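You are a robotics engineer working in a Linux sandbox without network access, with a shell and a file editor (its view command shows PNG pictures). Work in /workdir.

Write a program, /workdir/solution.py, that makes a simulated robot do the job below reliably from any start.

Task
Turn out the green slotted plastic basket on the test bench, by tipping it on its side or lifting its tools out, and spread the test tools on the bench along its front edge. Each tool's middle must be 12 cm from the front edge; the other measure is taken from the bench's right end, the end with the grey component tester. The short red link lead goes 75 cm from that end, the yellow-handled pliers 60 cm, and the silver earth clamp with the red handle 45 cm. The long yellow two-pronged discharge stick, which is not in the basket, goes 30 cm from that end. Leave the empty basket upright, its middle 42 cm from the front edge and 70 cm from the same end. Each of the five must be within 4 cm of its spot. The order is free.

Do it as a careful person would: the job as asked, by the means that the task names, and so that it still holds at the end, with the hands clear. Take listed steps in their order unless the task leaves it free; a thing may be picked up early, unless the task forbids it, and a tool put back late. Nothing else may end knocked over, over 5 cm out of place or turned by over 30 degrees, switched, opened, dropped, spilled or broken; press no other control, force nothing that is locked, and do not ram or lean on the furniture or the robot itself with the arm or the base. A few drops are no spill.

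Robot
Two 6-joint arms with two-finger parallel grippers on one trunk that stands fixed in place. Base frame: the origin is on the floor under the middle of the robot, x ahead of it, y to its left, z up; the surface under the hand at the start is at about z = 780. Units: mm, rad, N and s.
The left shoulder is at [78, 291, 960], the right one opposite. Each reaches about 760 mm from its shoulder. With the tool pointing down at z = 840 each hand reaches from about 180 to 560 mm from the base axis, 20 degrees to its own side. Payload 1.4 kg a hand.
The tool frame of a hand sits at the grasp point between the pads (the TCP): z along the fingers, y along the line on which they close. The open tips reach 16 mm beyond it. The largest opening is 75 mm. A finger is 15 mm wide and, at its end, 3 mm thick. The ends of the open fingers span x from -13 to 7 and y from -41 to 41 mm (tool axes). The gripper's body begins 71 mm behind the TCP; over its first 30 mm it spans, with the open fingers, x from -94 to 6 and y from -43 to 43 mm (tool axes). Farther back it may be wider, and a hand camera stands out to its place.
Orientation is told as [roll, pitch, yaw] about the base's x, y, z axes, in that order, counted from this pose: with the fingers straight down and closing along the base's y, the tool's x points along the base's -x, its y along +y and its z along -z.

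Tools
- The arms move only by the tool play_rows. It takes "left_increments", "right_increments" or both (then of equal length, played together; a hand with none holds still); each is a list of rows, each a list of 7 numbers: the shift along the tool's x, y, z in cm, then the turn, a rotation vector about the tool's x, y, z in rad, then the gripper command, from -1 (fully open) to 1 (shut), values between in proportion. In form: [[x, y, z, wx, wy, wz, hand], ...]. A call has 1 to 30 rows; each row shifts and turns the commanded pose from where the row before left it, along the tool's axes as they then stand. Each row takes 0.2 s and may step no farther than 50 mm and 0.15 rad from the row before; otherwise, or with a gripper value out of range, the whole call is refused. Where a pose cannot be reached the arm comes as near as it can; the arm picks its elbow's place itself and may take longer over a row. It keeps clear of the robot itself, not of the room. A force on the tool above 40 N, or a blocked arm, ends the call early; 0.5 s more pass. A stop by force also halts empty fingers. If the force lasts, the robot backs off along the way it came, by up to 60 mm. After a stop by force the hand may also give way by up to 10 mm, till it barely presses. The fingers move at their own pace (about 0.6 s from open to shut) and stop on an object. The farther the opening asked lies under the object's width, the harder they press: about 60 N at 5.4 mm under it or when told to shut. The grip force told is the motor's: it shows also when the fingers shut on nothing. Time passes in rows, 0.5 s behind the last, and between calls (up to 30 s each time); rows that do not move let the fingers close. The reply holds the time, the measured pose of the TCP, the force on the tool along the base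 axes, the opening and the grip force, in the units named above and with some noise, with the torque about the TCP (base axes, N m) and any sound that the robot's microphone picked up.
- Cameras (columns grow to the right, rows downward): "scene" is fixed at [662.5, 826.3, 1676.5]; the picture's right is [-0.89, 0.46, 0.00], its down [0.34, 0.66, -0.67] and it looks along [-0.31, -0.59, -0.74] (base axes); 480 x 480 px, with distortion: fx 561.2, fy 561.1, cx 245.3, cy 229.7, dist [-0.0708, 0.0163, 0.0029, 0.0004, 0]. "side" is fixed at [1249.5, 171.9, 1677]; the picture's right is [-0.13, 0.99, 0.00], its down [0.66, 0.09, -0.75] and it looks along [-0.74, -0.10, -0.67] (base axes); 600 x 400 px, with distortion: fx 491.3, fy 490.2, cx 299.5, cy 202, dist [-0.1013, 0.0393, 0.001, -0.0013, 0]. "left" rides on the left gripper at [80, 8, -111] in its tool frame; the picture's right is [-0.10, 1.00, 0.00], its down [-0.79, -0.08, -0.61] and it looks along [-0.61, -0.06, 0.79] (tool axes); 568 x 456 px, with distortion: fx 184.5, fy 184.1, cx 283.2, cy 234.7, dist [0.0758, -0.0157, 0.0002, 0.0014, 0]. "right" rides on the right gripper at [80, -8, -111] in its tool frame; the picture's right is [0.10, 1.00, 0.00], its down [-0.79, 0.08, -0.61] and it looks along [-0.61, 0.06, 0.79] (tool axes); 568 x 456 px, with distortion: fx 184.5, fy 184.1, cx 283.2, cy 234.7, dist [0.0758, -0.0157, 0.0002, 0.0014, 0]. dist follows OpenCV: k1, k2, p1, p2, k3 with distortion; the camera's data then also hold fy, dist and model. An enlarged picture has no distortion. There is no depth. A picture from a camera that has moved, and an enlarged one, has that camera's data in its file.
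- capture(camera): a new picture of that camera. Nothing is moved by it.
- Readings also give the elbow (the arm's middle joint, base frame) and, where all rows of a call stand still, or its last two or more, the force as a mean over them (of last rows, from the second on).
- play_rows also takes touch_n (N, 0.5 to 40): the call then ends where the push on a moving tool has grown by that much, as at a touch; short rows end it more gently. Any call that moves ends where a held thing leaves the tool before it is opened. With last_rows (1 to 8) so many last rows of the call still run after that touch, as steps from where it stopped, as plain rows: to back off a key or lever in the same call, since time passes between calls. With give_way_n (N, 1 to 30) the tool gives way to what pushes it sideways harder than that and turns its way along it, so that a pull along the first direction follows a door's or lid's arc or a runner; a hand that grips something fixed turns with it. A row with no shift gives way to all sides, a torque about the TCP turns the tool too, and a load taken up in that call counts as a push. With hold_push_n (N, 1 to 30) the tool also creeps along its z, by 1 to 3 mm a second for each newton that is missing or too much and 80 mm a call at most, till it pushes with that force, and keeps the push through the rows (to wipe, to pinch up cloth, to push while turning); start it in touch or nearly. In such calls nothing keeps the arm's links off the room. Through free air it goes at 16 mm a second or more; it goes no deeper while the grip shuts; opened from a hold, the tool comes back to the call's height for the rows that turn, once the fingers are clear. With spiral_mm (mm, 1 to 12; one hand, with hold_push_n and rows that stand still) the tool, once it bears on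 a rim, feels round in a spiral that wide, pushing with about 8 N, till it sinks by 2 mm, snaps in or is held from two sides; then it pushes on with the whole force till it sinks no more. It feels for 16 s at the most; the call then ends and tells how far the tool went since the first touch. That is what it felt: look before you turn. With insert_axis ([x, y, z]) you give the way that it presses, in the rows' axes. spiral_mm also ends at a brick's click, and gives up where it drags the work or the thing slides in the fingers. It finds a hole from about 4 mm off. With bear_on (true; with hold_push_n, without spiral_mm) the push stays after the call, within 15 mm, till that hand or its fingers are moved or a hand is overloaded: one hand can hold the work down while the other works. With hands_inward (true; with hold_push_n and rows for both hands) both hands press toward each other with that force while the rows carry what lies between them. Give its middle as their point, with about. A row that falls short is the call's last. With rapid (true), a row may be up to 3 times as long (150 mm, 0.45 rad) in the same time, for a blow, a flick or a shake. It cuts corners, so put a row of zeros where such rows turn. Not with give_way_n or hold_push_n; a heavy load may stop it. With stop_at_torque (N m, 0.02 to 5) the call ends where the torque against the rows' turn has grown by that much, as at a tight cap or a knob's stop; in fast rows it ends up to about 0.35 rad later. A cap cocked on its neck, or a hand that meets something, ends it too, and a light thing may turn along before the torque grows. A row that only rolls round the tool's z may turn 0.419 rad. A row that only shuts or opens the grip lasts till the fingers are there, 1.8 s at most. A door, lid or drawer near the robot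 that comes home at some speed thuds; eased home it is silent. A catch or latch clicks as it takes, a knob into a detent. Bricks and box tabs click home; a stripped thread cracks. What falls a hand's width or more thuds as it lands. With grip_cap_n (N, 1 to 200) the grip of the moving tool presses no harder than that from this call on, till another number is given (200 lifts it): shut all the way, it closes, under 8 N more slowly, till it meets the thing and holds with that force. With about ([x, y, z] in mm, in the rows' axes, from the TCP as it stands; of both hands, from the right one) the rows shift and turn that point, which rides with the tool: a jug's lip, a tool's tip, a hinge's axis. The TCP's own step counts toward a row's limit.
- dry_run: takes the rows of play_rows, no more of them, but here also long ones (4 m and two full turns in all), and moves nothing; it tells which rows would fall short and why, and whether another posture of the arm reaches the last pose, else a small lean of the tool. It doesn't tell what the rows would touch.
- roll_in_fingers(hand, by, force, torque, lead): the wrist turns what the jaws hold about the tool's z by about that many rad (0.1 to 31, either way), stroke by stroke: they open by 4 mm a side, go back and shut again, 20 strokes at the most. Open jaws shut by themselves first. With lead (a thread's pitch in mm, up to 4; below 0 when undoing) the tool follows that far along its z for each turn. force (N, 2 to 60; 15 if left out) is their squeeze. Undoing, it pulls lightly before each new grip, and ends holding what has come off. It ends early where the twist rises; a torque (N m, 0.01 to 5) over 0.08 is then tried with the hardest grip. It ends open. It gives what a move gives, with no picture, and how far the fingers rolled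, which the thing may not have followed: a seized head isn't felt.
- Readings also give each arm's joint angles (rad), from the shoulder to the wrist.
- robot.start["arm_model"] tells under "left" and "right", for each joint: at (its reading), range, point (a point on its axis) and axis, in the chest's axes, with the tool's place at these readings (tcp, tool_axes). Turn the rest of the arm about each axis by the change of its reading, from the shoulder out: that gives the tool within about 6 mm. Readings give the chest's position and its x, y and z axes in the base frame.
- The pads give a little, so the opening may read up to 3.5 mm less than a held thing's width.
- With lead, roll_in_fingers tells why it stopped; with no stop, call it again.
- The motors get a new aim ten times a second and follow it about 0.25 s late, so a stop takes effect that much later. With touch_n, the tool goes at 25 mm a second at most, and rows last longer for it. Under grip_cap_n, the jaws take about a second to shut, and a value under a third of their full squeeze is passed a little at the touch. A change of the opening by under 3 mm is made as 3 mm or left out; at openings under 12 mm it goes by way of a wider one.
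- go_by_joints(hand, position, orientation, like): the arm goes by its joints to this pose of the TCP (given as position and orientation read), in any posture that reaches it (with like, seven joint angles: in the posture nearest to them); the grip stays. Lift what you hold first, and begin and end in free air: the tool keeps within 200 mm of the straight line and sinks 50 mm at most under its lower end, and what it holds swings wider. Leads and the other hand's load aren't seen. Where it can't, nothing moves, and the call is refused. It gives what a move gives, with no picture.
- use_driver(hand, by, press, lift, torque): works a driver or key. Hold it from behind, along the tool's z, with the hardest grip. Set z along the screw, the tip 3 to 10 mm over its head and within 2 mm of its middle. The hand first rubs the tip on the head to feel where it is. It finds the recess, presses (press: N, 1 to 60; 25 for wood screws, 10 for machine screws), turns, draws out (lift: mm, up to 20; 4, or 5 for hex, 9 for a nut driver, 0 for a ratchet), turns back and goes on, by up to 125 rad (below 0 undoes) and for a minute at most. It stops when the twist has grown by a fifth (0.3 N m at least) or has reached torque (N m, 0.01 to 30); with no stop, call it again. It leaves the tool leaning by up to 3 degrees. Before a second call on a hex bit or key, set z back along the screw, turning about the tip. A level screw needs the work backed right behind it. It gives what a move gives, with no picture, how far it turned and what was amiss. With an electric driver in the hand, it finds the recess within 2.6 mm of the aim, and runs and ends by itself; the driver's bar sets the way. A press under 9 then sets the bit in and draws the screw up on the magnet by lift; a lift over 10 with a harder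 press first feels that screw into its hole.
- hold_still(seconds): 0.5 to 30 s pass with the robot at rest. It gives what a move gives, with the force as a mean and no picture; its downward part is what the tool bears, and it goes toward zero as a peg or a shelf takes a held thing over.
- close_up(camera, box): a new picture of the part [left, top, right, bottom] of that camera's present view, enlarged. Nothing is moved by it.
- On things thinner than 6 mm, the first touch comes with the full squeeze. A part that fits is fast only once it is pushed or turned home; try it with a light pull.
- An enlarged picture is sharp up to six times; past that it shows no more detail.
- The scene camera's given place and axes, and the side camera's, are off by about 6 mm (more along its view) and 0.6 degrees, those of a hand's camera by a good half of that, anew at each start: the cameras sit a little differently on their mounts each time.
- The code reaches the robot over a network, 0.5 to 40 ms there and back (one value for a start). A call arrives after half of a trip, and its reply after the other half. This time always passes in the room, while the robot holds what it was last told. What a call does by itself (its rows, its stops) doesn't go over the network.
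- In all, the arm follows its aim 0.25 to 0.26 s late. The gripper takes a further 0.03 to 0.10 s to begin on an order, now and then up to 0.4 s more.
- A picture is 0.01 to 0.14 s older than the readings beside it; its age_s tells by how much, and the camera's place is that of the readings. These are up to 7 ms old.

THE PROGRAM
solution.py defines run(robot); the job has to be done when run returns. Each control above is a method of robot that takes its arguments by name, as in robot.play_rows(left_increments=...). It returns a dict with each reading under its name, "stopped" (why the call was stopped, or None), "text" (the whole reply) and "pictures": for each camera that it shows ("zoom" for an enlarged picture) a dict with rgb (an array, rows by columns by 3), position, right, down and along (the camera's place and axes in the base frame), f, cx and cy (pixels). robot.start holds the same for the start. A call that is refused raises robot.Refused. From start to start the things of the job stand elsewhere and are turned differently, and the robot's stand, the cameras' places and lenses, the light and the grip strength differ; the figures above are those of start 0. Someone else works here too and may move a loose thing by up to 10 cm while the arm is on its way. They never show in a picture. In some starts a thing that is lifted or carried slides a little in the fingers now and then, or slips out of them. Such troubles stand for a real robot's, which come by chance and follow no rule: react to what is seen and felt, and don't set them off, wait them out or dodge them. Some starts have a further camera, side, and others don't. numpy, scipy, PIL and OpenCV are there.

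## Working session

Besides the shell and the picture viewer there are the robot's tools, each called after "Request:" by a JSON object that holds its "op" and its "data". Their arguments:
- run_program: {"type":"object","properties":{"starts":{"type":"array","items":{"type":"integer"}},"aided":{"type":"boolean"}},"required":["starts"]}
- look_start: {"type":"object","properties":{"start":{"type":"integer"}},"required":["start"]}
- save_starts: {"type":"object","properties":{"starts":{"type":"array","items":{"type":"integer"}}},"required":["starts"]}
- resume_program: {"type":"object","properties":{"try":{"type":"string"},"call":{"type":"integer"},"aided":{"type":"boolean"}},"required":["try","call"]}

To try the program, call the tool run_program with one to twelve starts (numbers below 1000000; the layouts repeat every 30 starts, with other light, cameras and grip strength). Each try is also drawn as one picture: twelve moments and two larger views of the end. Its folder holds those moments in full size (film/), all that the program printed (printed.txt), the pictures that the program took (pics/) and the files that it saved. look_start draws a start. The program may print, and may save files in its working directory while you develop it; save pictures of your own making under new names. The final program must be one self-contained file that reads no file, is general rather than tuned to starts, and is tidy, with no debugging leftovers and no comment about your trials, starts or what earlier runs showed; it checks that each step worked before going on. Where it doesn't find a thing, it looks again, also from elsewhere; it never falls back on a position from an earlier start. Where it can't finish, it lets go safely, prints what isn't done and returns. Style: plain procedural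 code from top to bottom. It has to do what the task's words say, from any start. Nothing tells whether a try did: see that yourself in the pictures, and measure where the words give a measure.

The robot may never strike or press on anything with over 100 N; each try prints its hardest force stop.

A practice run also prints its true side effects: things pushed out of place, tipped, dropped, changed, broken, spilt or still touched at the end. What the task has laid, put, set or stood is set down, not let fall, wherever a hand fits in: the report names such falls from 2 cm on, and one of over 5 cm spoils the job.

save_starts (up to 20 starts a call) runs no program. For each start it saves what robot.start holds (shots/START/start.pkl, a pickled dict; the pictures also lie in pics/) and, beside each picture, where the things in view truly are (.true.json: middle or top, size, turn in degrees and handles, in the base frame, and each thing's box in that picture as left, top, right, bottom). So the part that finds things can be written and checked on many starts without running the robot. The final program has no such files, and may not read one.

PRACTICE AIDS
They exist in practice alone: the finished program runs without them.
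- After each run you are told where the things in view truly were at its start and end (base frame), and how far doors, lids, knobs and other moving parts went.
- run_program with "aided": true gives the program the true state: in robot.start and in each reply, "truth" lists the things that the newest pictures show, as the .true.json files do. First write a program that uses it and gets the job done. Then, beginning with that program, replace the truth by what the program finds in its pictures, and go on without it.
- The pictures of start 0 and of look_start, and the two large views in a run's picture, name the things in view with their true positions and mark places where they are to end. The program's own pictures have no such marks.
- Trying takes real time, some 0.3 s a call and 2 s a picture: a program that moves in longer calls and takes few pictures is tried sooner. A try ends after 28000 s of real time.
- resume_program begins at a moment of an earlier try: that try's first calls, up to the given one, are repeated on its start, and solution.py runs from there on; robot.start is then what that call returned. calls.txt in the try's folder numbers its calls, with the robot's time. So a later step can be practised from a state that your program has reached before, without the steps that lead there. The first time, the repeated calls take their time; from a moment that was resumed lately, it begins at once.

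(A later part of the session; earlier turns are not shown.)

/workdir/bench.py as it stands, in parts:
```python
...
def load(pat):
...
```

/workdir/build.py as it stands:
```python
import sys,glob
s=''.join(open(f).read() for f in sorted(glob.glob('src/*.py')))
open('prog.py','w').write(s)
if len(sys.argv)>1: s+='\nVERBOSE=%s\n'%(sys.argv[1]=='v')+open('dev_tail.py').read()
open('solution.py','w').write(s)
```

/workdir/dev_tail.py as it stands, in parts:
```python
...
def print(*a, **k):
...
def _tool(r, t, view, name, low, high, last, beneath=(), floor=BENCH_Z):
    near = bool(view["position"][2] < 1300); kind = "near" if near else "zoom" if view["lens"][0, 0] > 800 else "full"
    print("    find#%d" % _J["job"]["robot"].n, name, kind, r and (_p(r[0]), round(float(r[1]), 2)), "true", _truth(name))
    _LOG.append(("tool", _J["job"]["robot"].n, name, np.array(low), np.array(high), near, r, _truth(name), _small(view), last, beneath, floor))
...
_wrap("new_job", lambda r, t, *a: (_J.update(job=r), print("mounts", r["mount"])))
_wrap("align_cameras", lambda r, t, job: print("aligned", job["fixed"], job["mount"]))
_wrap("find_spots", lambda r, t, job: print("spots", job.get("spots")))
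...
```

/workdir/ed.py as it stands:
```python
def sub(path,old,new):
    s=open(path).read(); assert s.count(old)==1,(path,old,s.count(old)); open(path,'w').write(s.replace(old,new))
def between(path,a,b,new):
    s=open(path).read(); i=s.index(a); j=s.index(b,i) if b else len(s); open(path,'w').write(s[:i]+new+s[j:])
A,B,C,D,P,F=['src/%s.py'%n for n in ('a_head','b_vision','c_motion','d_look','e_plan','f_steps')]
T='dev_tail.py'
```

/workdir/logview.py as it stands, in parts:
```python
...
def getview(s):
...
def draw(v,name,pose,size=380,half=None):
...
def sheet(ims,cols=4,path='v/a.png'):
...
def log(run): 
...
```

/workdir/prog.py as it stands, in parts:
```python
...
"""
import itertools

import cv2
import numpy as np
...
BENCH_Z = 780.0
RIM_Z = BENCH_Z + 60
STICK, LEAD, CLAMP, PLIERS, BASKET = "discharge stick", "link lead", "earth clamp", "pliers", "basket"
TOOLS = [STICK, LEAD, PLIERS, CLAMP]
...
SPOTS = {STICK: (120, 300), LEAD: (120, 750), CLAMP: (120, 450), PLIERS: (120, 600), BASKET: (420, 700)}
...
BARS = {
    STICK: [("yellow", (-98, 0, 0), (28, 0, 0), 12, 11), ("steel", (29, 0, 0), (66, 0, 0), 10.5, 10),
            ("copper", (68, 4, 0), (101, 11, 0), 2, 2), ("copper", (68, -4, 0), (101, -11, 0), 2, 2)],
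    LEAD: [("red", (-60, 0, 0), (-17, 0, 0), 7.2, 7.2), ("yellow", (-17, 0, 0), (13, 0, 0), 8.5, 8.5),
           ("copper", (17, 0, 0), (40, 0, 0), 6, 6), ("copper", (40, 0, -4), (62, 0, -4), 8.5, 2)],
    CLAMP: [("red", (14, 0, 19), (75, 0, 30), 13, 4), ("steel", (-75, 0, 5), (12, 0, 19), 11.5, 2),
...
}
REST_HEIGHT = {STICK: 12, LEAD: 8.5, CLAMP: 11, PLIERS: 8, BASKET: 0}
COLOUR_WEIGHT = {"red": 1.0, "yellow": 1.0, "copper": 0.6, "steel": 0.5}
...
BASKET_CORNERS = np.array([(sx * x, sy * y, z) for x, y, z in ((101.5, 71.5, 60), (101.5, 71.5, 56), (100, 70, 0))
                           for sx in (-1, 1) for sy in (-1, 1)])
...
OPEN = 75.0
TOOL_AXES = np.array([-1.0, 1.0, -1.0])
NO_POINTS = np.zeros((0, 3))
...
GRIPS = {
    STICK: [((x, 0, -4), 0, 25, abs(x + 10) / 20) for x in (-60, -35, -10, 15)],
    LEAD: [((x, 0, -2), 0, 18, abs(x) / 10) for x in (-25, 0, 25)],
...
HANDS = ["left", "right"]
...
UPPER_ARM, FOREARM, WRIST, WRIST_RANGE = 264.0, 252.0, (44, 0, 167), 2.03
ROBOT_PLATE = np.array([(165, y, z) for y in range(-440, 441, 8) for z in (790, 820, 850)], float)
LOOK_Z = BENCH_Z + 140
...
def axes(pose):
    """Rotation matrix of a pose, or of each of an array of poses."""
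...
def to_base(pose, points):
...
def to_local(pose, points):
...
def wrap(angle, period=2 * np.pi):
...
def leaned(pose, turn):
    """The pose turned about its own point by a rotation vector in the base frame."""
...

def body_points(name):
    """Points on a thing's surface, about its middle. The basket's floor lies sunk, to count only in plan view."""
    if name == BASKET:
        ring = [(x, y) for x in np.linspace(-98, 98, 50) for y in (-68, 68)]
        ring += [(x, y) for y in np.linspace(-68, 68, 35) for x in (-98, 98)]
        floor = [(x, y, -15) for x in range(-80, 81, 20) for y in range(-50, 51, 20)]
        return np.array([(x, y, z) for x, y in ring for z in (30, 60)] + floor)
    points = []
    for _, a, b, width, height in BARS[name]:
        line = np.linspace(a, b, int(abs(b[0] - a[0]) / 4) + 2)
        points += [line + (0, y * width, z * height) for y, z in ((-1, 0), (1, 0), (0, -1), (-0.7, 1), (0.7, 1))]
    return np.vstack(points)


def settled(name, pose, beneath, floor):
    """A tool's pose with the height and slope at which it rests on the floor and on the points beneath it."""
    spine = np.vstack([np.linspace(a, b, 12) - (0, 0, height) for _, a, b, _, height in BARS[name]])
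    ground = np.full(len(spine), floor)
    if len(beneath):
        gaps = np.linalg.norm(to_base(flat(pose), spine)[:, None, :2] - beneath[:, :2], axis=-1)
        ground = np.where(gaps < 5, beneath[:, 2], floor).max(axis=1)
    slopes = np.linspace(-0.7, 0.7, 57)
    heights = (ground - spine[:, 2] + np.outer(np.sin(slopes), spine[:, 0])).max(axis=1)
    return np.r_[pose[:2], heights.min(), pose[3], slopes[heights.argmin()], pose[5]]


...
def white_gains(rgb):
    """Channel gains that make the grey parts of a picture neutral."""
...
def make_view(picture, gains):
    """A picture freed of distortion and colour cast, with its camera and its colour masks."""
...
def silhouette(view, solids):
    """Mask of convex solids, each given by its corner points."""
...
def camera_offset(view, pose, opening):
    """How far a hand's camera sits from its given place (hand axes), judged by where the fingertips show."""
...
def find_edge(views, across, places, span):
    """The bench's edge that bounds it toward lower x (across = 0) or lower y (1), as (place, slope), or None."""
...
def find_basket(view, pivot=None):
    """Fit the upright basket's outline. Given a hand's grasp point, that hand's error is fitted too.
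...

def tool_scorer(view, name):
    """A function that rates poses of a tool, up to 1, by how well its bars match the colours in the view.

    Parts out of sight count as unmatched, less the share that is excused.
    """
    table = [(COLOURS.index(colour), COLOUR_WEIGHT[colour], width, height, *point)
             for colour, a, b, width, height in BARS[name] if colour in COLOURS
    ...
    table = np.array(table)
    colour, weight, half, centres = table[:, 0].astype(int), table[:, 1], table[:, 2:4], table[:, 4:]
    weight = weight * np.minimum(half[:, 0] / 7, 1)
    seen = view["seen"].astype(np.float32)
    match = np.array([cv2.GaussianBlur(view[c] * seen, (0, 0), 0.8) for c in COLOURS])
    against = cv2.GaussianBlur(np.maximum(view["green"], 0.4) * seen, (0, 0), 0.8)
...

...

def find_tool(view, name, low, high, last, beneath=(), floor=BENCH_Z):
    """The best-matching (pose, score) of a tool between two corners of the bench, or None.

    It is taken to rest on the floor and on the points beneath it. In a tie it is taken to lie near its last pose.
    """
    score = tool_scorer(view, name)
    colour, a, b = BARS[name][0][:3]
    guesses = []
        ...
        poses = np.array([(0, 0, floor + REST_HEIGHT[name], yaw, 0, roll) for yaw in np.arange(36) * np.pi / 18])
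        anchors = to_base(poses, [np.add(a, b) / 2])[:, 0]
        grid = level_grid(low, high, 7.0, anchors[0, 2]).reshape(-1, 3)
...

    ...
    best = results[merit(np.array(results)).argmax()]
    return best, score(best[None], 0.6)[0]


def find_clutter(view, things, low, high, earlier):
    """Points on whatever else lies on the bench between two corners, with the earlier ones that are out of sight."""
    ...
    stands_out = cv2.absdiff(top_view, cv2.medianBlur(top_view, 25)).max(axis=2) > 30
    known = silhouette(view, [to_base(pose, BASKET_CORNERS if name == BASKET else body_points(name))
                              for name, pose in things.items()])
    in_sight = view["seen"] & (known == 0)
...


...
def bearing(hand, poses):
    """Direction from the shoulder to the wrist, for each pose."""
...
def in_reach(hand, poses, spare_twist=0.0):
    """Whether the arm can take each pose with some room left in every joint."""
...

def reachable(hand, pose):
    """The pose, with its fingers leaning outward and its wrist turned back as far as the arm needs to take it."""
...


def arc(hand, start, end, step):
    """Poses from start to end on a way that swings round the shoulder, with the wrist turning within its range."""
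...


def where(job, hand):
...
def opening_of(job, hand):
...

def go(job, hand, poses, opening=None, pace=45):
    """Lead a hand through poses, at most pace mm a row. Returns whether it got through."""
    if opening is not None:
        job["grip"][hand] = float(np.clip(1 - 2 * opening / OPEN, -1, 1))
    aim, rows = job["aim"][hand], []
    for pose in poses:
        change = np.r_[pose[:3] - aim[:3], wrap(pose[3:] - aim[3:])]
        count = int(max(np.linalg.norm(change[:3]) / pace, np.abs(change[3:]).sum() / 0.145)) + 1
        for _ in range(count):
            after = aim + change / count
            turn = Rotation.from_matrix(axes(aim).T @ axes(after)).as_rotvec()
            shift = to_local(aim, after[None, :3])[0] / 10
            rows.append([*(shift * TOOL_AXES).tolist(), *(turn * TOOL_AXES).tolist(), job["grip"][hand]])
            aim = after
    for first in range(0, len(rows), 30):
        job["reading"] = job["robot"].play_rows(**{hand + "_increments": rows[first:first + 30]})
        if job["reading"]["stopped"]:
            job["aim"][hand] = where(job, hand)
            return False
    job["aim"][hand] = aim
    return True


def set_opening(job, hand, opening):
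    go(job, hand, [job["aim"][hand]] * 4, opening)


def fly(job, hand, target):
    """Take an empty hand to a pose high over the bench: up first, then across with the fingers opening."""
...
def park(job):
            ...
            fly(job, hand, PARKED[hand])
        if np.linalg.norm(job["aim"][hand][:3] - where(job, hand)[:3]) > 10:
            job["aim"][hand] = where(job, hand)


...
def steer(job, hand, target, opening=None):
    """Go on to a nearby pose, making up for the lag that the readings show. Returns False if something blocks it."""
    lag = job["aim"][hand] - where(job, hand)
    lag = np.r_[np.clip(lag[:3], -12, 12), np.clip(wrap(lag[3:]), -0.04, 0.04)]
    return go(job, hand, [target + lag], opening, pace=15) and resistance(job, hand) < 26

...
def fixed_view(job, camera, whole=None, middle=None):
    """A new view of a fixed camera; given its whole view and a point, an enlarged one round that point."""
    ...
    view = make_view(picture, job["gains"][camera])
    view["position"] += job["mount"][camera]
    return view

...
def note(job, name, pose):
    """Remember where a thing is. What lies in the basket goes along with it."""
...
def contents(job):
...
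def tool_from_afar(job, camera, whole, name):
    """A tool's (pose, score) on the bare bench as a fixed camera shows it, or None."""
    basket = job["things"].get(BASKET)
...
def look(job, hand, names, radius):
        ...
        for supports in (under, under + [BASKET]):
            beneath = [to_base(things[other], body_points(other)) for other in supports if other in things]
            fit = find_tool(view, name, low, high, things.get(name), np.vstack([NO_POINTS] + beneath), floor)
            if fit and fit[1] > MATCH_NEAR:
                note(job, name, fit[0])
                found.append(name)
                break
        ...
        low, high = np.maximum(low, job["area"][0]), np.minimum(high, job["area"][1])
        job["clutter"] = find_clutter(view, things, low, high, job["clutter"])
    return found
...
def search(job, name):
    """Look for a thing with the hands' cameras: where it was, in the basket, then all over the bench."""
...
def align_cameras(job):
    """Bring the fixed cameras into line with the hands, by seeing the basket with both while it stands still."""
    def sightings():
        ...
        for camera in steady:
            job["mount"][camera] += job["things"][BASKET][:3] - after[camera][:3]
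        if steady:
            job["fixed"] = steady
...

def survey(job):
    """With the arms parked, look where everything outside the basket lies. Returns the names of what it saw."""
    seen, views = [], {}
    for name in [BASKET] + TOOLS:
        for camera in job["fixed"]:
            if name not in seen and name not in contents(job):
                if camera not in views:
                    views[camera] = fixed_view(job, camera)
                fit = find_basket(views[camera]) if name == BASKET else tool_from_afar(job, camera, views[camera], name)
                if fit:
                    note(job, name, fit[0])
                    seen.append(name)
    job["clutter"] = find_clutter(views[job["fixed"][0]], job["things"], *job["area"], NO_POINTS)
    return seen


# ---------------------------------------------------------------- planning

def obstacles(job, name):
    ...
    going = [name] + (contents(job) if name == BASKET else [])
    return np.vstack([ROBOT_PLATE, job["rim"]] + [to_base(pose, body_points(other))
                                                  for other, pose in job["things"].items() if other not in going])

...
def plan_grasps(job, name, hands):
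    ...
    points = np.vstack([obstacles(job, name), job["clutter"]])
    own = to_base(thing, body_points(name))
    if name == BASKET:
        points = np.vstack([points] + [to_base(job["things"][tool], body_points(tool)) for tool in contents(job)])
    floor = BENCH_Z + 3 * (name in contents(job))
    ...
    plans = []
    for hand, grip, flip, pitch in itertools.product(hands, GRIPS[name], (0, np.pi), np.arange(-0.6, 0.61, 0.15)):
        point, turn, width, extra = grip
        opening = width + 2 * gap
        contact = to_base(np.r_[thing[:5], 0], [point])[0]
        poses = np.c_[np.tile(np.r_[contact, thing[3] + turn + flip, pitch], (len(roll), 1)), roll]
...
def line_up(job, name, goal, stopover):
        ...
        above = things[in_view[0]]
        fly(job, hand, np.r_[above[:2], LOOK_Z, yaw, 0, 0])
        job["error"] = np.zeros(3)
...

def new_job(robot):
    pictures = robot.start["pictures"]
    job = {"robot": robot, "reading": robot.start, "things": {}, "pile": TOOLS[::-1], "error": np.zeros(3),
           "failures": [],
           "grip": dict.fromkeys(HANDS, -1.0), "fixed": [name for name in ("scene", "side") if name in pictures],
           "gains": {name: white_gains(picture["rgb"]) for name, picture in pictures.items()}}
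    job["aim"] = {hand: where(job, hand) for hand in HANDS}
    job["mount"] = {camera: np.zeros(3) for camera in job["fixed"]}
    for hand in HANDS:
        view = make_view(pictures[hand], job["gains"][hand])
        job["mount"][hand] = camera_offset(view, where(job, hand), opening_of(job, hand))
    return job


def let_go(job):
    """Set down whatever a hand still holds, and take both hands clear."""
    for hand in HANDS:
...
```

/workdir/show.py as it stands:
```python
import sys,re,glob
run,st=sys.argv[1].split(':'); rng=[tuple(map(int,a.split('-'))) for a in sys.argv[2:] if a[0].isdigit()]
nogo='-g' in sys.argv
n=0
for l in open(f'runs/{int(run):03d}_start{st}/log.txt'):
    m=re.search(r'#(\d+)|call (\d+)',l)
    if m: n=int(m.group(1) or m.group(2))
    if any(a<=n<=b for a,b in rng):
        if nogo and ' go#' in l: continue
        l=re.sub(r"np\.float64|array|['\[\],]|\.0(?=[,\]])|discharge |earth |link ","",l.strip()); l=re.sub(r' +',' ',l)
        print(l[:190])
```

Request:
{"op": "run_program", "data": {"starts": [2], "aided": true}}

```text
start 2: the program ran to its end; ended at 22 s after 11 calls; force stops 0; side effects: none; picture: runs/011_start2/film.png
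truly, at the start (base frame, mm): link lead middle [503.0, 221.0, 814.0], turned -2.0 degrees; test bench front strip top [330.0, 10.0, 780.0], turned -90.0 degrees; pliers middle [512.0, 219.0, 791.0], turned -90.0 degrees; earth clamp middle [460.0, 220.0, 794.0], turned -90.0 degrees; discharge stick middle [479.0, 12.0, 792.0], turned -60.0 degrees; mesh basket middle [500.0, 220.0, 810.0], turned -90.0 degrees; test bench top [620.0, -50.0, 780.0], turned -90.0 degrees; earth clamp jaw middle [460.0, 220.0, 809.0], turned to -0.0 degrees (shut 0.0, open 17.0); fuse middle [585.0, -80.0, 787.0], turned -98.0 degrees; fuse middle [590.0, 0.0, 787.0], turned -80.0 degrees; relay middle [600.0, -180.0, 791.0], turned -90.0 degrees; terminal block middle [290.0, 600.0, 792.0], turned -65.0 degrees; bridge rectifier middle [660.0, -120.0, 790.0], turned -80.0 degrees; transistor module middle [670.0, -20.0, 794.0], turned -90.0 degrees
truly, at the end (base frame, mm): link lead middle [503.0, 221.0, 814.0], turned -2.0 degrees; test bench front strip top [330.0, 10.0, 780.0], turned -90.0 degrees; pliers middle [512.0, 219.0, 791.0], turned -90.0 degrees; earth clamp middle [460.0, 220.0, 794.0], turned -90.0 degrees; discharge stick middle [479.0, 12.0, 792.0], turned -60.0 degrees; mesh basket middle [500.0, 220.0, 810.0], turned -90.0 degrees; test bench top [620.0, -50.0, 780.0], turned -90.0 degrees; terminal block middle [290.0, 600.0, 792.0], turned -65.0 degrees; relay middle [600.0, -180.0, 791.0], turned -90.0 degrees; test probe middle [305.0, 774.0, 787.0], turned -85.0 degrees; fuse middle [585.0, -80.0, 787.0], turned -98.0 degrees; test probe middle [365.0, 774.0, 787.0], turned -85.0 degrees; scope probe middle [468.0, 694.0, 787.0], turned -82.0 degrees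; bridge rectifier middle [660.0, -120.0, 790.0], turned -80.0 degrees; fuse middle [590.0, 0.0, 787.0], turned -80.0 degrees
truly, parts that move: earth clamp jaw turns from 0 (shut) to 17 (open) degrees: -0 at the start, -0 to -0 on the way, -0 at the end; component tester test button slides from 0 (shut) to 4 (open) mm: -0 at the start, -0 to -0 on the way, -0 at the end
dict_keys(['stopped', 'text', 'clock', 'left_position', 'left_orientation', 'left_force', 'left_wrist_torque', 'left_opening', 'left_grasp_force', 'left_joint angles', 'left_elbow', 'right_position', 'right_orientation', 'right_force', 'right_wrist_torque', 'right_opening', 'right_grasp_force', 'right_joint angles', 'right_elbow', 'chest position', 'chest axes', 'truth', 'pictures', 'arm_model'])
flown aim [ 400. -300.  950.   -0.    0.    0.] at [ 397.7   -301.2    952.      -0.007   -0.005    0.005] 11.3 [] None
8x40 out aim [ 400. -300.  950.   -0.    0.    0.] at [ 482.6   -301.1    950.      -0.005   -0.031    0.004] 12.4 ['right hand out of reach, approached as far as the arm can: row 3 (row 3: joint 4 at its end (1 is at the shoulder); short by 40.0 mm and 0.0 rad)'] None
dict_keys(['stopped', 'text', 'clock', 'left_position', 'left_orientation', 'left_force', 'left_wrist_torque', 'left_opening', 'left_grasp_force', 'left_joint angles', 'left_elbow', 'right_position', 'right_orientation', 'right_force', 'right_wrist_torque', 'right_opening', 'right_grasp_force', 'right_joint angles', 'right_elbow', 'right hand out of reach, approached as far as the arm can', "right joints allow a turn about the tool's z of", 'chest position', 'chest axes', 'truth', 'pictures'])
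still aim [ 400. -300.  950.   -0.    0.    0.] at [ 482.6   -301.1    950.      -0.005   -0.031    0.004] 13.3 [] None
80 back aim [ 400. -300.  950.   -0.    0.    0.] at [ 397.4   -301.3    949.5     -0.005   -0.002    0.003] 14.3 [] None
80 back aim [ 400. -300.  950.   -0.    0.    0.] at [ 318.6   -301.5    949.8     -0.004    0.       0.003] 15.2 [] None
twist 2.8 aim [ 400. -300.  950.   -0.    0.    0.] at [ 321.2   -302.4    949.5     -2.21     0.007    0.002] 19.1 ['right hand out of reach, approached as far as the arm can: row 17 (row 17: joint 6 at its end (1 is at the shoulder); short by 1.0 mm and 0.14 rad)'] None
still aim [ 400. -300.  950.   -0.    0.    0.] at [ 321.1   -302.3    949.5     -2.21     0.007    0.003] 20.0 [] None
twist back .28 aim [ 400. -300.  950.   -0.    0.    0.] at [ 317.3   -301.1    948.5     -1.936    0.005   -0.002] 20.9 [] None
twist back .28 aim [ 400. -300.  950.   -0.    0.    0.] at [ 316.9   -301.6    948.7     -1.66     0.005    0.002] 21.9 [] None
```

```bash
cd /workdir && cat > t19.py <<'EOF'
from logview import *
import prog, glob
base=list(BARS[PLIERS])
def spread_bars(s,px=43):
    out=[]
    for c,a,b,w,h in base:
        t=-np.sign(a[1]-8)*s/2
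        R=Rotation.from_rotvec([0,0,t]).as_matrix(); p=np.array([px,8,0])
        out.append((c,tuple(R@(a-p)+p),tuple(R@(b-p)+p),w,h))
    return out
ims=[]
for f in sorted(glob.glob('runs/010_*/log.pkl')):
    L=pickle.load(open(f,'rb')); done=set()
    for e in L:
        if e[0]=='tool' and e[2]==PLIERS and e[6] and e[7] and e[7][0][2]<790 and np.hypot(*(e[6][0][:2]-e[7][0][:2]))<25:
            v=getview(e[8]); kind='near' if e[5] else 'zoom' if v['lens'][0,0]>800 else 'full'
            key=(kind,tuple((v['position']//30).astype(int)))
            if key in done or len(done)>4: continue
            done.add(key); res=[]
            for s in np.arange(0,0.41,0.05):
                BARS[PLIERS]=spread_bars(s)
                r=find_tool(v,PLIERS,e[6][0][:2]-90,e[6][0][:2]+90,None); res.append((r[1],s,r[0]))
            b=max(res,key=lambda r:r[0]); print(f[5:17],e[1],kind,' '.join('%.2f'%r[0] for r in res),'best %.2f'%b[1],b[2][:2].round(),np.degrees(b[2][3]).round(),e[7],flush=True)
            BARS[PLIERS]=spread_bars(b[1]); ims.append(draw(v,PLIERS,b[2],300))
sheet(ims,6)
EOF
python3 t19.py
```

```text
010_start16/ 103 full 0.81 0.74 0.54 0.33 0.23 0.23 0.23 0.22 0.22 best 0.00 [263.  40.] 292.0 ([270.0, 44.0, 788.0], -68.0, 1)
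010_start16/ 104 zoom 0.83 0.66 0.38 0.23 0.07 0.06 0.06 0.04 0.03 best 0.00 [264.  41.] 292.0 ([270.0, 44.0, 788.0], -68.0, 1)
010_start2/l 105 full 0.62 0.80 0.84 0.74 0.50 0.23 0.08 0.04 0.02 best 0.10 [309.  42.] 167.0 ([313.0, 47.0, 788.0], 168.0, 1)
010_start2/l 106 zoom 0.48 0.72 0.88 0.56 0.30 0.13 0.06 0.04 0.03 best 0.10 [309.  44.] 167.0 ([313.0, 47.0, 788.0], 168.0, 1)
010_start2/l 108 full 0.69 0.80 0.83 0.73 0.55 0.29 0.12 0.04 0.00 best 0.10 [310.  49.] 166.0 ([313.0, 47.0, 788.0], 168.0, 1)
010_start2/l 109 zoom 0.50 0.77 0.88 0.59 0.34 0.16 0.07 0.02 0.01 best 0.10 [313.  47.] 165.0 ([313.0, 47.0, 788.0], 168.0, 1)
010_start4/l 102 full 0.57 0.70 0.77 0.75 0.64 0.48 0.31 0.15 0.04 best 0.10 [337.  69.] 169.0 ([333.0, 74.0, 788.0], 173.0, 1)
010_start4/l 103 zoom 0.50 0.68 0.82 0.73 0.51 0.31 0.20 0.07 0.00 best 0.10 [337.  68.] 169.0 ([333.0, 74.0, 788.0], 173.0, 1)
010_start4/l 105 full 0.54 0.67 0.77 0.78 0.74 0.65 0.51 0.38 0.26 best 0.15 [328.  69.] 172.0 ([333.0, 74.0, 788.0], 173.0, 1)
010_start4/l 106 zoom 0.34 0.48 0.68 0.69 0.54 0.38 0.27 0.16 0.08 best 0.15 [329.  71.] 172.0 ([333.0, 74.0, 788.0], 173.0, 1)
010_start4/l 109 near 0.28 0.51 0.78 0.86 0.69 0.38 0.18 0.08 0.07 best 0.15 [338.  68.] 170.0 ([333.0, 74.0, 788.0], 173.0, 1)
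010_start5/l 104 full 0.82 0.77 0.62 0.40 0.28 0.16 0.15 0.15 0.19 best 0.00 [256.  93.] 203.0 ([258.0, 93.0, 788.0], -156.0, 1)
010_start5/l 105 zoom 0.86 0.65 0.37 0.22 0.04 -0.00 -0.01 -0.04 -0.05 best 0.00 [256.  93.] 203.0 ([258.0, 93.0, 788.0], -156.0, 1)
010_start6/l 107 full 0.76 0.86 0.81 0.60 0.33 0.15 0.06 0.02 0.01 best 0.05 [361.  46.] 174.0 ([367.0, 47.0, 788.0], 176.0, 1)
010_start6/l 108 zoom 0.64 0.88 0.71 0.38 0.21 0.09 0.05 0.02 0.01 best 0.05 [364.  46.] 173.0 ([367.0, 47.0, 788.0], 176.0, 1)
010_start8/l 115 full 0.20 0.41 0.64 0.77 0.79 0.71 0.55 0.38 0.23 best 0.20 [310. 152.] 36.0 ([314.0, 149.0, 788.0], 40.0, 1)
010_start8/l 116 full 0.42 0.57 0.71 0.78 0.76 0.72 0.60 0.44 0.26 best 0.15 [311. 154.] 38.0 ([314.0, 149.0, 788.0], 40.0, 1)
010_start8/l 117 zoom 0.28 0.45 0.63 0.82 0.85 0.66 0.42 0.28 0.13 best 0.20 [312. 152.] 39.0 ([314.0, 149.0, 788.0], 40.0, 1)
010_start8/l 120 near 0.12 0.26 0.54 0.85 0.86 0.63 0.33 0.13 0.05 best 0.20 [308. 154.] 34.0 ([314.0, 149.0, 788.0], 40.0, 1)
010_start8/l 141 near 0.13 0.31 0.54 0.82 0.81 0.56 0.29 0.13 0.08 best 0.15 [307. 150.] 33.0 ([314.0, 149.0, 788.0], 40.0, 1)
```

```bash
cd /workdir && ls shots | tr '\n' ' '; cat > t20.py <<'EOF'
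from logview import *
import glob,json,os
rows=[]
for d in sorted(glob.glob('shots/*'),key=lambda s:int(s.split('/')[1])):
    st=pickle.load(open(d+'/start.pkl','rb'))
    T={}
    for f in glob.glob(d+'/**/*.true.json',recursive=True):
        j=json.load(open(f))
        for t in (j if isinstance(j,list) else j.get('things',[])): T[t['name']]=t
    if not T: print(os.listdir(d)); break
    strip=T['test bench front strip']; top=strip.get('top') or strip.get('centre'); fe,re_=top[0]-130,top[1]-560
    B=np.array(T['mesh basket']['centre'],float); B[2]=810
    for cam in ('scene','side'):
        if cam not in st['pictures']: continue
        p=st['pictures'][cam]; v=make_view(p,white_gains(p['rgb']))
        fit=find_basket(v)
        if not fit: print(d,cam,'no basket'); continue
        seen=np.r_[fit[0][:2],810]; out=[]
        for mode in (0,0.5,0.8,1):
            mid=seen+(B-seen)*mode
            R=Rotation.align_vectors([(mid-v['position'])/np.linalg.norm(mid-v['position'])],[(seen-v['position'])/np.linalg.norm(seen-v['position'])])[0].as_matrix()
            w=dict(v,axes=v['axes']@R.T,position=v['position']+(B-mid))
            front=find_edge([w],0,(60,400),(-500,600)); end=front and find_edge([w],1,(-800,-250),(front[0],front[0]+400))
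            if not end: out.append((np.nan,np.nan)); continue
            q=np.linalg.solve([[1,-front[1]],[-end[1],1]],[front[0]+120,end[0]+750]); q2=np.linalg.solve([[1,-front[1]],[-end[1],1]],[front[0]+420,end[0]+700])
            out.append((np.hypot(*(q-(fe+120,re_+750))),np.hypot(*(q2-(fe+420,re_+700)))))
        print(d,cam,v['position'].round(),(B-seen)[:2].round(),np.round(out).tolist(),flush=True); rows.append(out)
rows=np.array(rows); print('rms',np.sqrt(np.nanmean(rows**2,axis=0)).round(1).tolist(),'max',np.nanmax(rows,axis=0).round().tolist())
EOF
python3 t20.py
```

```text
0 1 10 11 12 13 14 15 16 17 18 19 2 3 4 5 6 7 8 9 shots/0 scene [ 662.  826. 1676.] [-2. -5.] [[4.0, 8.0], [5.0, 10.0], [7.0, 12.0], [8.0, 10.0]]
shots/0 side [1250.  172. 1677.] [3. 7.] [[8.0, 6.0], [7.0, 6.0], [4.0, 4.0], [4.0, 4.0]]
shots/1 scene [ 922.  605. 1790.] [-7. -3.] [[15.0, 11.0], [14.0, 10.0], [11.0, 9.0], [11.0, 9.0]]
shots/1 side [ 384.  984. 2057.] [-4. -1.] [[2.0, 3.0], [2.0, 3.0], [3.0, 2.0], [2.0, 2.0]]
shots/2 scene [1065.  204. 1820.] [22.  7.] [[17.0, 13.0], [9.0, 7.0], [5.0, 4.0], [2.0, 2.0]]
shots/2 side [ 696. -818. 2098.] [ 5. -1.] [[3.0, 2.0], [3.0, 2.0], [5.0, 3.0], [5.0, 3.0]]
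shots/3 scene [1188. -348. 2076.] [-12.  16.] [[3.0, 3.0], [2.0, 2.0], [0.0, 0.0], [2.0, 3.0]]
shots/3 side [1037.  264. 1802.] [-7. -0.] [[4.0, 3.0], [2.0, 1.0], [0.0, 1.0], [0.0, 1.0]]
shots/4 scene [  741. -1174.  1704.] [27. 32.] [[21.0, 25.0], [14.0, 16.0], [10.0, 11.0], [8.0, 9.0]]
shots/4 side [ 918.  801. 1521.] [1. 3.] [[9.0, 12.0], [5.0, 8.0], [3.0, 6.0], [4.0, 4.0]]
shots/5 scene [1070.  -94. 1789.] [ 4. -1.] [[2.0, 1.0], [2.0, 1.0], [2.0, 2.0], [2.0, 2.0]]
shots/5 side [1027.  922. 1905.] [-1. -3.] [[5.0, 1.0], [3.0, 0.0], [3.0, 1.0], [1.0, 3.0]]
shots/6 scene [ 942. -525. 1782.] [  3. -20.] [[4.0, 5.0], [2.0, 2.0], [4.0, 4.0], [6.0, 6.0]]
shots/6 side [ 828.  620. 1782.] [5. 1.] [[3.0, 6.0], [3.0, 3.0], [2.0, 4.0], [2.0, 2.0]]
shots/7 scene [ 105.  578. 1811.] [-7.  4.] [[6.0, 8.0], [4.0, 4.0], [3.0, 3.0], [2.0, 4.0]]
shots/7 side [ 838.  541. 1812.] [-7.  3.] [[2.0, 4.0], [2.0, 4.0], [0.0, 0.0], [1.0, 2.0]]
shots/8 scene [1173.  -56. 1734.] [22.  3.] [[8.0, 8.0], [7.0, 7.0], [8.0, 8.0], [10.0, 10.0]]
shots/8 side [ 583. -791. 1553.] [ 1. -6.] [[3.0, 3.0], [3.0, 3.0], [4.0, 4.0], [4.0, 4.0]]
shots/9 scene [1098. -531. 1626.] [ 1. -4.] [[11.0, 8.0], [12.0, 12.0], [12.0, 12.0], [12.0, 12.0]]
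shots/9 side [ 777. 1082. 1843.] [2. 3.] [[5.0, 8.0], [4.0, 7.0], [4.0, 8.0], [4.0, 7.0]]
shots/10 scene [ 799.  932. 1512.] [10. -1.] [[2.0, 7.0], [2.0, 9.0], [2.0, 9.0], [3.0, 7.0]]
shots/10 side [ 1036. -1006.  1740.] [  6. -10.] [[3.0, 2.0], [5.0, 3.0], [6.0, 6.0], [6.0, 6.0]]
shots/11 scene [1098.  -41. 1809.] [6. 3.] [[5.0, 6.0], [5.0, 6.0], [6.0, 6.0], [6.0, 6.0]]
shots/11 side [ 583. -610. 1809.] [ 5. -4.] [[2.0, 2.0], [4.0, 4.0], [4.0, 4.0], [6.0, 6.0]]
shots/12 scene [ 951. -606. 1602.] [ 14. -14.] [[8.0, 8.0], [2.0, 2.0], [4.0, 5.0], [4.0, 4.0]]
shots/12 side [ 884. 1107. 1808.] [ 6. -1.] [[3.0, 7.0], [2.0, 9.0], [3.0, 7.0], [3.0, 6.0]]
shots/13 scene [1158.   66. 1751.] [-1.  6.] [[3.0, 4.0], [3.0, 6.0], [3.0, 6.0], [3.0, 6.0]]
shots/13 side [ 738. -581. 1801.] [ 2. -2.] [[5.0, 5.0], [5.0, 5.0], [5.0, 5.0], [5.0, 5.0]]
shots/14 scene [1127. -397. 1662.] [ 16. -15.] [[15.0, 15.0], [10.0, 9.0], [4.0, 4.0], [4.0, 4.0]]
shots/14 side [1064.  946. 1892.] [-1.  1.] [[4.0, 6.0], [4.0, 6.0], [4.0, 6.0], [4.0, 6.0]]
shots/15 scene [1231.  -56. 1691.] [ 3. -5.] [[3.0, 3.0], [3.0, 3.0], [4.0, 3.0], [3.0, 3.0]]
shots/15 side [ 921. -573. 1691.] [ 14. -18.] [[10.0, 9.0], [4.0, 3.0], [2.0, 2.0], [4.0, 4.0]]
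shots/16 scene [ 842. -772. 1550.] [-2. 11.] [[6.0, 6.0], [4.0, 6.0], [2.0, 4.0], [2.0, 2.0]]
shots/16 side [ 325.  869. 1587.] [ 0. -4.] [[nan, nan], [nan, nan], [nan, nan], [nan, nan]]
shots/17 scene [1019.  255. 1816.] [-10.  -0.] [[5.0, 3.0], [2.0, 2.0], [2.0, 2.0], [0.0, 1.0]]
shots/17 side [1157. -368. 2090.] [ 2. -1.] [[6.0, 5.0], [6.0, 5.0], [6.0, 5.0], [6.0, 5.0]]
shots/18 scene [1012.  343. 1814.] [ 2. 17.] [[15.0, 15.0], [7.0, 7.0], [6.0, 6.0], [4.0, 4.0]]
shots/18 side [ 964. -394. 1814.] [  5. -10.] [[6.0, 7.0], [4.0, 4.0], [4.0, 4.0], [4.0, 4.0]]
shots/19 scene [1014. -371. 1769.] [15. -1.] [[9.0, 9.0], [5.0, 7.0], [2.0, 3.0], [2.0, 4.0]]
shots/19 side [ 577. -878. 1470.] [-7. -6.] [[3.0, 3.0], [4.0, 4.0], [4.0, 4.0], [4.0, 4.0]]
rms [[7.9, 8.2], [5.7, 6.3], [5.0, 5.6], [5.0, 5.4]] max [[21.0, 25.0], [14.0, 16.0], [12.0, 12.0], [12.0, 12.0]]
```

```bash
cd /workdir && cat > e2.py <<'EOF'
from ed import *
# --- pliers' spread
sub(A,'import itertools\n','import itertools\nimport re\n')
sub(A,'REST_HEIGHT = {','RIVET, SPREADS = (43, 8), (0, 0.08, 0.16, 0.24)\nREST_HEIGHT = {')
sub(A,'''def body_points(name):''','''def spread_out(points, spread):
    """Where points of the pliers get to when their handles open by an angle about the rivet."""
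    points = np.array(points, float)
    points[..., 1] += np.sign(points[..., 1] - RIVET[1]) * np.maximum(RIVET[0] - points[..., 0], 0) * spread / 2
    return points


def body_points(name):''')
sub(A,'''def settled(''','''def surface(job, name):
    """Points on a thing as it lies, in the base frame."""
    return to_base(job["things"][name], spread_out(body_points(name), job["spread"][name]))


def settled(''')
sub(B,'def tool_scorer(view, name):','def tool_scorer(view, name, spread):')
sub(B,'''    colour, weight, half, centres = table[:, 0].astype(int), table[:, 1], table[:, 2:4], table[:, 4:]
    weight = weight * np.minimum(half[:, 0] / 7, 1)
''','''    colour, half, centres = table[:, 0].astype(int), table[:, 2:4], spread_out(table[:, 4:], spread)
    weight = table[:, 1] * np.minimum(half[:, 0] / 7, 1)
''')
sub(B,'''def find_tool(view, name, low, high, last, beneath=(), floor=BENCH_Z):
    """The best-matching (pose, score) of a tool between two corners of the bench, or None.

    It is taken to rest on the floor and on the points beneath it. In a tie it is taken to lie near its last pose.
    """
    score = tool_scorer(view, name)
''','''def fit_tool(view, name, spread, low, high, last, beneath, floor):
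    """The best-matching (pose, score, spread) of a tool between two corners of the bench, or None.

    It is taken to rest on the floor and on the points beneath it. In a tie it is taken to lie near its last pose.
    """
    score = tool_scorer(view, name, spread)
''')
sub(B,'anchors = to_base(poses, [np.add(a, b) / 2])[:, 0]','anchors = to_base(poses, spread_out([np.add(a, b) / 2], spread))[:, 0]')
sub(B,'''    return best, score(best[None], 0.6)[0]
''','''    return best, score(best[None], 0.6)[0], spread


def find_tool(view, name, low, high, last, beneath=(), floor=BENCH_Z):
    """Like fit_tool, trying the pliers at ever wider spreads until one fits well."""
    fits = []
    for spread in SPREADS if name == PLIERS else (0,):
        fits.append(fit_tool(view, name, spread, low, high, last, beneath, floor))
        if fits[-1] is None or fits[-1][1] > 0.7:
            break
    return fits[0] and max(fits, key=lambda fit: fit[1])
''')
sub(B,'def find_clutter(view, things, low, high, earlier):','def find_clutter(job, view, low, high, earlier):')
sub(B,'''    known = silhouette(view, [to_base(pose, BASKET_CORNERS if name == BASKET else body_points(name))
                              for name, pose in things.items()])''','''    known = silhouette(view, [to_base(pose, BASKET_CORNERS) if name == BASKET else surface(job, name)
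                              for name, pose in job["things"].items()])''')
sub(D,'''"""A tool's (pose, score) on the bare''','''"""A tool's (pose, score, spread) on the bare''')
sub(D,'beneath = [to_base(things[other], body_points(other)) for other in supports if other in things]','beneath = [surface(job, other) for other in supports if other in things]')
sub(D,'''                note(job, name, fit[0])
                found.append(name)''','''                things[name], _, job["spread"][name] = fit
                found.append(name)''')
sub(D,'find_clutter(view, things, low, high, job["clutter"])','find_clutter(job, view, low, high, job["clutter"])')
between(D,'def survey(job):',None,'''def survey(job):
    """With the arms parked, look where everything outside the basket lies. Returns the names of what it saw."""
    seen, views = [], {camera: fixed_view(job, camera) for camera in job["fixed"]}
    for view in views.values():
        fit = find_basket(view)
        if fit:
            note(job, BASKET, fit[0])
            seen.append(BASKET)
            break
    for name, camera in itertools.product(TOOLS, views):
        fit = name not in seen + contents(job) and tool_from_afar(job, camera, views[camera], name)
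        if fit:
            job["things"][name], _, job["spread"][name] = fit
            seen.append(name)
    job["clutter"] = find_clutter(job, views[job["fixed"][0]], *job["area"], NO_POINTS)
    return seen
''')
sub(P,'''    return np.vstack([ROBOT_PLATE, job["rim"]] + [to_base(pose, body_points(other))
                                                  for other, pose in job["things"].items() if other not in going])''','''    return np.vstack([ROBOT_PLATE, job["rim"]] + [surface(job, other) for other in job["things"] if other not in going])''')
sub(P,'own = to_base(thing, body_points(name))','own = surface(job, name)')
sub(P,'[to_base(job["things"][tool], body_points(tool)) for tool in contents(job)]','[surface(job, tool) for tool in contents(job)]')
sub(P,'contact = to_base(np.r_[thing[:5], 0], [point])[0]','contact = to_base(np.r_[thing[:5], 0], spread_out([point], job["spread"][name]))[0]')
between(F,'def new_job(robot):','def let_go','''def new_job(robot):
    """All that is known and remembered while the job goes on."""
    pictures = robot.start["pictures"]
    fixed = [camera for camera in ("scene", "side") if camera in pictures]
    job = {"robot": robot, "reading": robot.start, "grip": dict.fromkeys(HANDS, -1.0), "error": np.zeros(3),
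           "fixed": fixed, "swivel": dict.fromkeys(fixed, np.eye(3)), "mount": {}, "aim": {},
           "gains": {camera: white_gains(picture["rgb"]) for camera, picture in pictures.items()},
           "things": {}, "spread": dict.fromkeys(SPOTS, 0), "pile": TOOLS[::-1], "failures": []}
    for hand in HANDS:
        job["aim"][hand] = where(job, hand)
        view = make_view(pictures[hand], job["gains"][hand])
        job["mount"][hand] = camera_offset(view, where(job, hand), opening_of(job, hand))
    return job


''')
# --- fixed cameras: align by a turn
sub(D,'''    view["position"] += job["mount"][camera]
    return view''','''    return dict(view, axes=view["axes"] @ job["swivel"][camera].T)''')
sub(D,'''            job["mount"][camera] += job["things"][BASKET][:3] - after[camera][:3]
''','''            lens_at = job["robot"].start["pictures"][camera]["position"]
            seen, true = (np.r_[pose[:2], RIM_Z - 30] - lens_at for pose in (after[camera], job["things"][BASKET]))
            turn = np.cross(seen, true) / (np.linalg.norm(seen) * np.linalg.norm(true))
            job["swivel"][camera] = Rotation.from_rotvec(turn).as_matrix()
''')
sub(D,'"""Bring the fixed cameras into line with the hands,','"""Turn the fixed cameras\' axes into line with the hands,')
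sub(T,'job["fixed"], job["mount"]))','job["fixed"], {c: np.degrees(Rotation.from_matrix(m).as_rotvec()) for c, m in job["swivel"].items()}))')
sub(T,'round(float(r[1]), 2))','round(float(r[1]), 2), r[2])')
# --- reach
between(C,'def reachable(','def arc(','''def reachable(hand, pose, ahead=0.0):
    """The nearest pose that the arm can take: the wrist turned back, the fingers leaning outward (about a point
    so far ahead of them), and at last the whole hand drawn in."""
    heading = bearing(hand, pose)
    outward = np.array([np.cos(heading), np.sin(heading), 0])
    for step in np.arange(0, 1.5, 0.04):
        lean = min(step, 0.64)
        result = leaned(pose, lean * np.cross(outward, (0, 0, 1)))
        result[:3] -= outward * (ahead * np.tan(lean) + 250 * (step - lean))
        for _ in range(3):
            twist = wrap(result[3] - bearing(hand, result))
            result[3] -= twist - np.clip(twist, 0.03 - WRIST_RANGE, WRIST_RANGE - 0.03)
        if in_reach(hand, result):
            return result
    return pose


''')
between(C,'def go(','def set_opening','''def go(job, hand, poses, opening=None, pace=45):
    """Lead a hand through poses, at most pace mm a row, skipping any beyond reach. Returns False if it is stopped."""
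    if opening is not None:
        job["grip"][hand] = float(np.clip(1 - 2 * opening / OPEN, -1, 1))
    aim, rows, bound_for = job["aim"][hand], [], []
    for number, pose in enumerate(poses):
        change = np.r_[pose[:3] - aim[:3], wrap(pose[3:] - aim[3:])]
        count = int(max(np.linalg.norm(change[:3]) / pace, np.abs(change[3:]).sum() / 0.145)) + 1
        for _ in range(count):
            after = aim + change / count
            turn = Rotation.from_matrix(axes(aim).T @ axes(after)).as_rotvec()
            shift = to_local(aim, after[None, :3])[0] / 10
            rows.append([*(shift * TOOL_AXES).tolist(), *(turn * TOOL_AXES).tolist(), job["grip"][hand]])
            bound_for.append(number)
            aim = after
    for first in range(0, len(rows), 30):
        reply = job["reading"] = job["robot"].play_rows(**{hand + "_increments": rows[first:first + 30]})
        short = re.search(r"out of reach.*?row (\\d+)", reply["text"])
        if reply["stopped"] or short:
            # Either ends the call, and the next rows count from where the hand has got to.
            job["aim"][hand] = where(job, hand)
            return not reply["stopped"] and go(job, hand, poses[bound_for[first + int(short[1]) - 1] + 1:], pace=pace)
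    job["aim"][hand] = aim
    return True


''')
sub(C,'''        if np.linalg.norm(job["aim"][hand][:3] - where(job, hand)[:3]) > 10:
''','''        lag = job["aim"][hand] - where(job, hand)
        if np.linalg.norm(lag[:3]) > 10 or np.linalg.norm(wrap(lag[3:])) > 0.03:
''')
sub(F,'fly(job, hand, np.r_[above[:2], LOOK_Z, yaw, 0, 0])','fly(job, hand, reachable(hand, np.r_[above[:2], LOOK_Z, yaw, 0, 0], 100))')
sub(A,'for x in (-60, -35, -10, 15)]','for x in (-85, -60, -35, -10, 15, 45)]')
sub(A,'abs(x + 10) / 20)','((x + 10) / 28) ** 2)')
sub(P,'np.arange(-0.6, 0.61, 0.15)','np.arange(-0.9, 0.91, 0.15)')
EOF
python3 e2.py && python3 build.py v && python3 -c "import prog" && awk 'length>120{print FILENAME": "FNR}' src/*.py; python3 show.py 10:8 10-22; cat t18.py
```

```text
find#11 basket full ((462 202 780 | -90 0 0) (0. 0. 0.)) true (462 200 810 -90 0)
find#11 stick full ((477 45 791 | -0 0 0) 0.79) true (485 43 792 -1 0)
find#12 stick zoom ((480 46 791 | -0 0 0) 0.91) true (485 43 792 -1 0)
survey #12 t=23 basket stick clutter 365 {stick: 251 lead: 9999 clamp: 9999 pliers: 9999 basket: 160}
plan stick (left grasp (468 46 797 | -0 -9 0) open (49.0) cost 3.4 total 3.4 thing (319 -147 792 | 0 0 0) release (308 -147 798 | 0 -9 0)) 0.7s
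go#13 left (482 44 923 | 0 -10 -6) lag 2.3 -2. 2.8 F 9.2 -6.7 2.8 open 75.1
find#14 basket near ((461 203 780 | 89 0 0) (-0. 0.01 -2.1 )) true (462 200 810 -90 0)
find#14 stick near ((479 46 791 | -2 0 0) 0.83) true (485 43 792 -1 0)
plan stick (left grasp (468 46 797 | -2 -9 0) open (49.0) cost 3.0 total 3.0 thing (319 -147 792 | 0 0 0) release (308 -147 798 | 0 -9 0)) 0.4s
go#15 left (457 45 866 | -2 -9 -0) lag 1.2 -1.1 -4. F 6.7 -3.9 0.8 open 49.0
go#16 left (460 46 854 | -2 -9 0) lag 1.4 -1.2 -0.1 F 4.9 -2.4 0.3 open 49.0
find#17 stick near ((400 23 791 | -2 0 0) 0.81) true (407 21 792 -1 0)
take#17 stick FAILED opening 49.0 at (460 46 854 | -2 -9 0) wanted (468 46 799 | -2 -9 0)
go#18 left (459 47 917 | -2 -9 0) lag 0.9 -0.7 -2.7 F -4.3 1.7 -2.4 open 49.0
go#19 left (131 564 990 | 75 -0 0) lag 0.6 4.2 -0.3 F 1.6 3.5 0.5 open 75.1
find#20 basket full ((462 203 780 | -90 0 0) (0. 0. 0.)) true (462 200 810 -90 0)
find#20 stick full ((399 23 791 | -1 0 0) 0.78) true (407 21 792 -1 0)
find#21 stick zoom ((400 23 791 | -0 0 0) 0.91) true (407 21 792 -1 0)
survey #21 t=48 basket stick clutter 376 {stick: 189 lead: 9999 clamp: 9999 pliers: 9999 basket: 160}
plan stick (right grasp (390 23 796 | -0 0 0) open (61.0) cost 2.1 total 2.1 thing (319 -147 792 | 0 0 0) release (309 -147 797 | 0 0 0)) 0.7s
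go#22 right (400 20 921 | -0 -5 5) lag -0.3 -3.1 1.2 F 1.7 0.6 0.7 open 75.1
from logview import *
import glob,time,re
np.set_printoptions(precision=2,suppress=True,linewidth=200)
P=lambda p:"(%.0f %.0f %.0f|%.0f %.0f %.0f)"%(*p[:3],*np.degrees(wrap(p[3:])))
for f in sorted(glob.glob('runs/008*/log.pkl')):
    L=pickle.load(open(f,'rb')); done=set(); print(f)
    for e in L:
        if e[0]=='plan' and e[1] not in done:
            done.add(e[1]); job=e[2]; job['failures']=[]
            if PLIERS in job['things']: job['things'][PLIERS][:3]=to_base(job['things'][PLIERS],[(0,-8,0)])[0]
            t=time.time(); r=plan_move(job,e[1],*e[3])
            print('  ',e[1][-6:],r and (r['hand'],r['way'][2],P(r['grasp']),int(r['opening']),'%.1f %.1f'%(r['cost'],r['total']),P(r['release'])),'%.1fs'%(time.time()-t))
    n=bad=0
    for e in L:
        if e[0]=='basket' and e[2]:
            r=find_basket(getview(e[5]),*e[2]); n+=1
            if not r or not e[3] or apart(r[0],e[3][0])>2: print('   basket',e[1],r,e[3],e[4])
```

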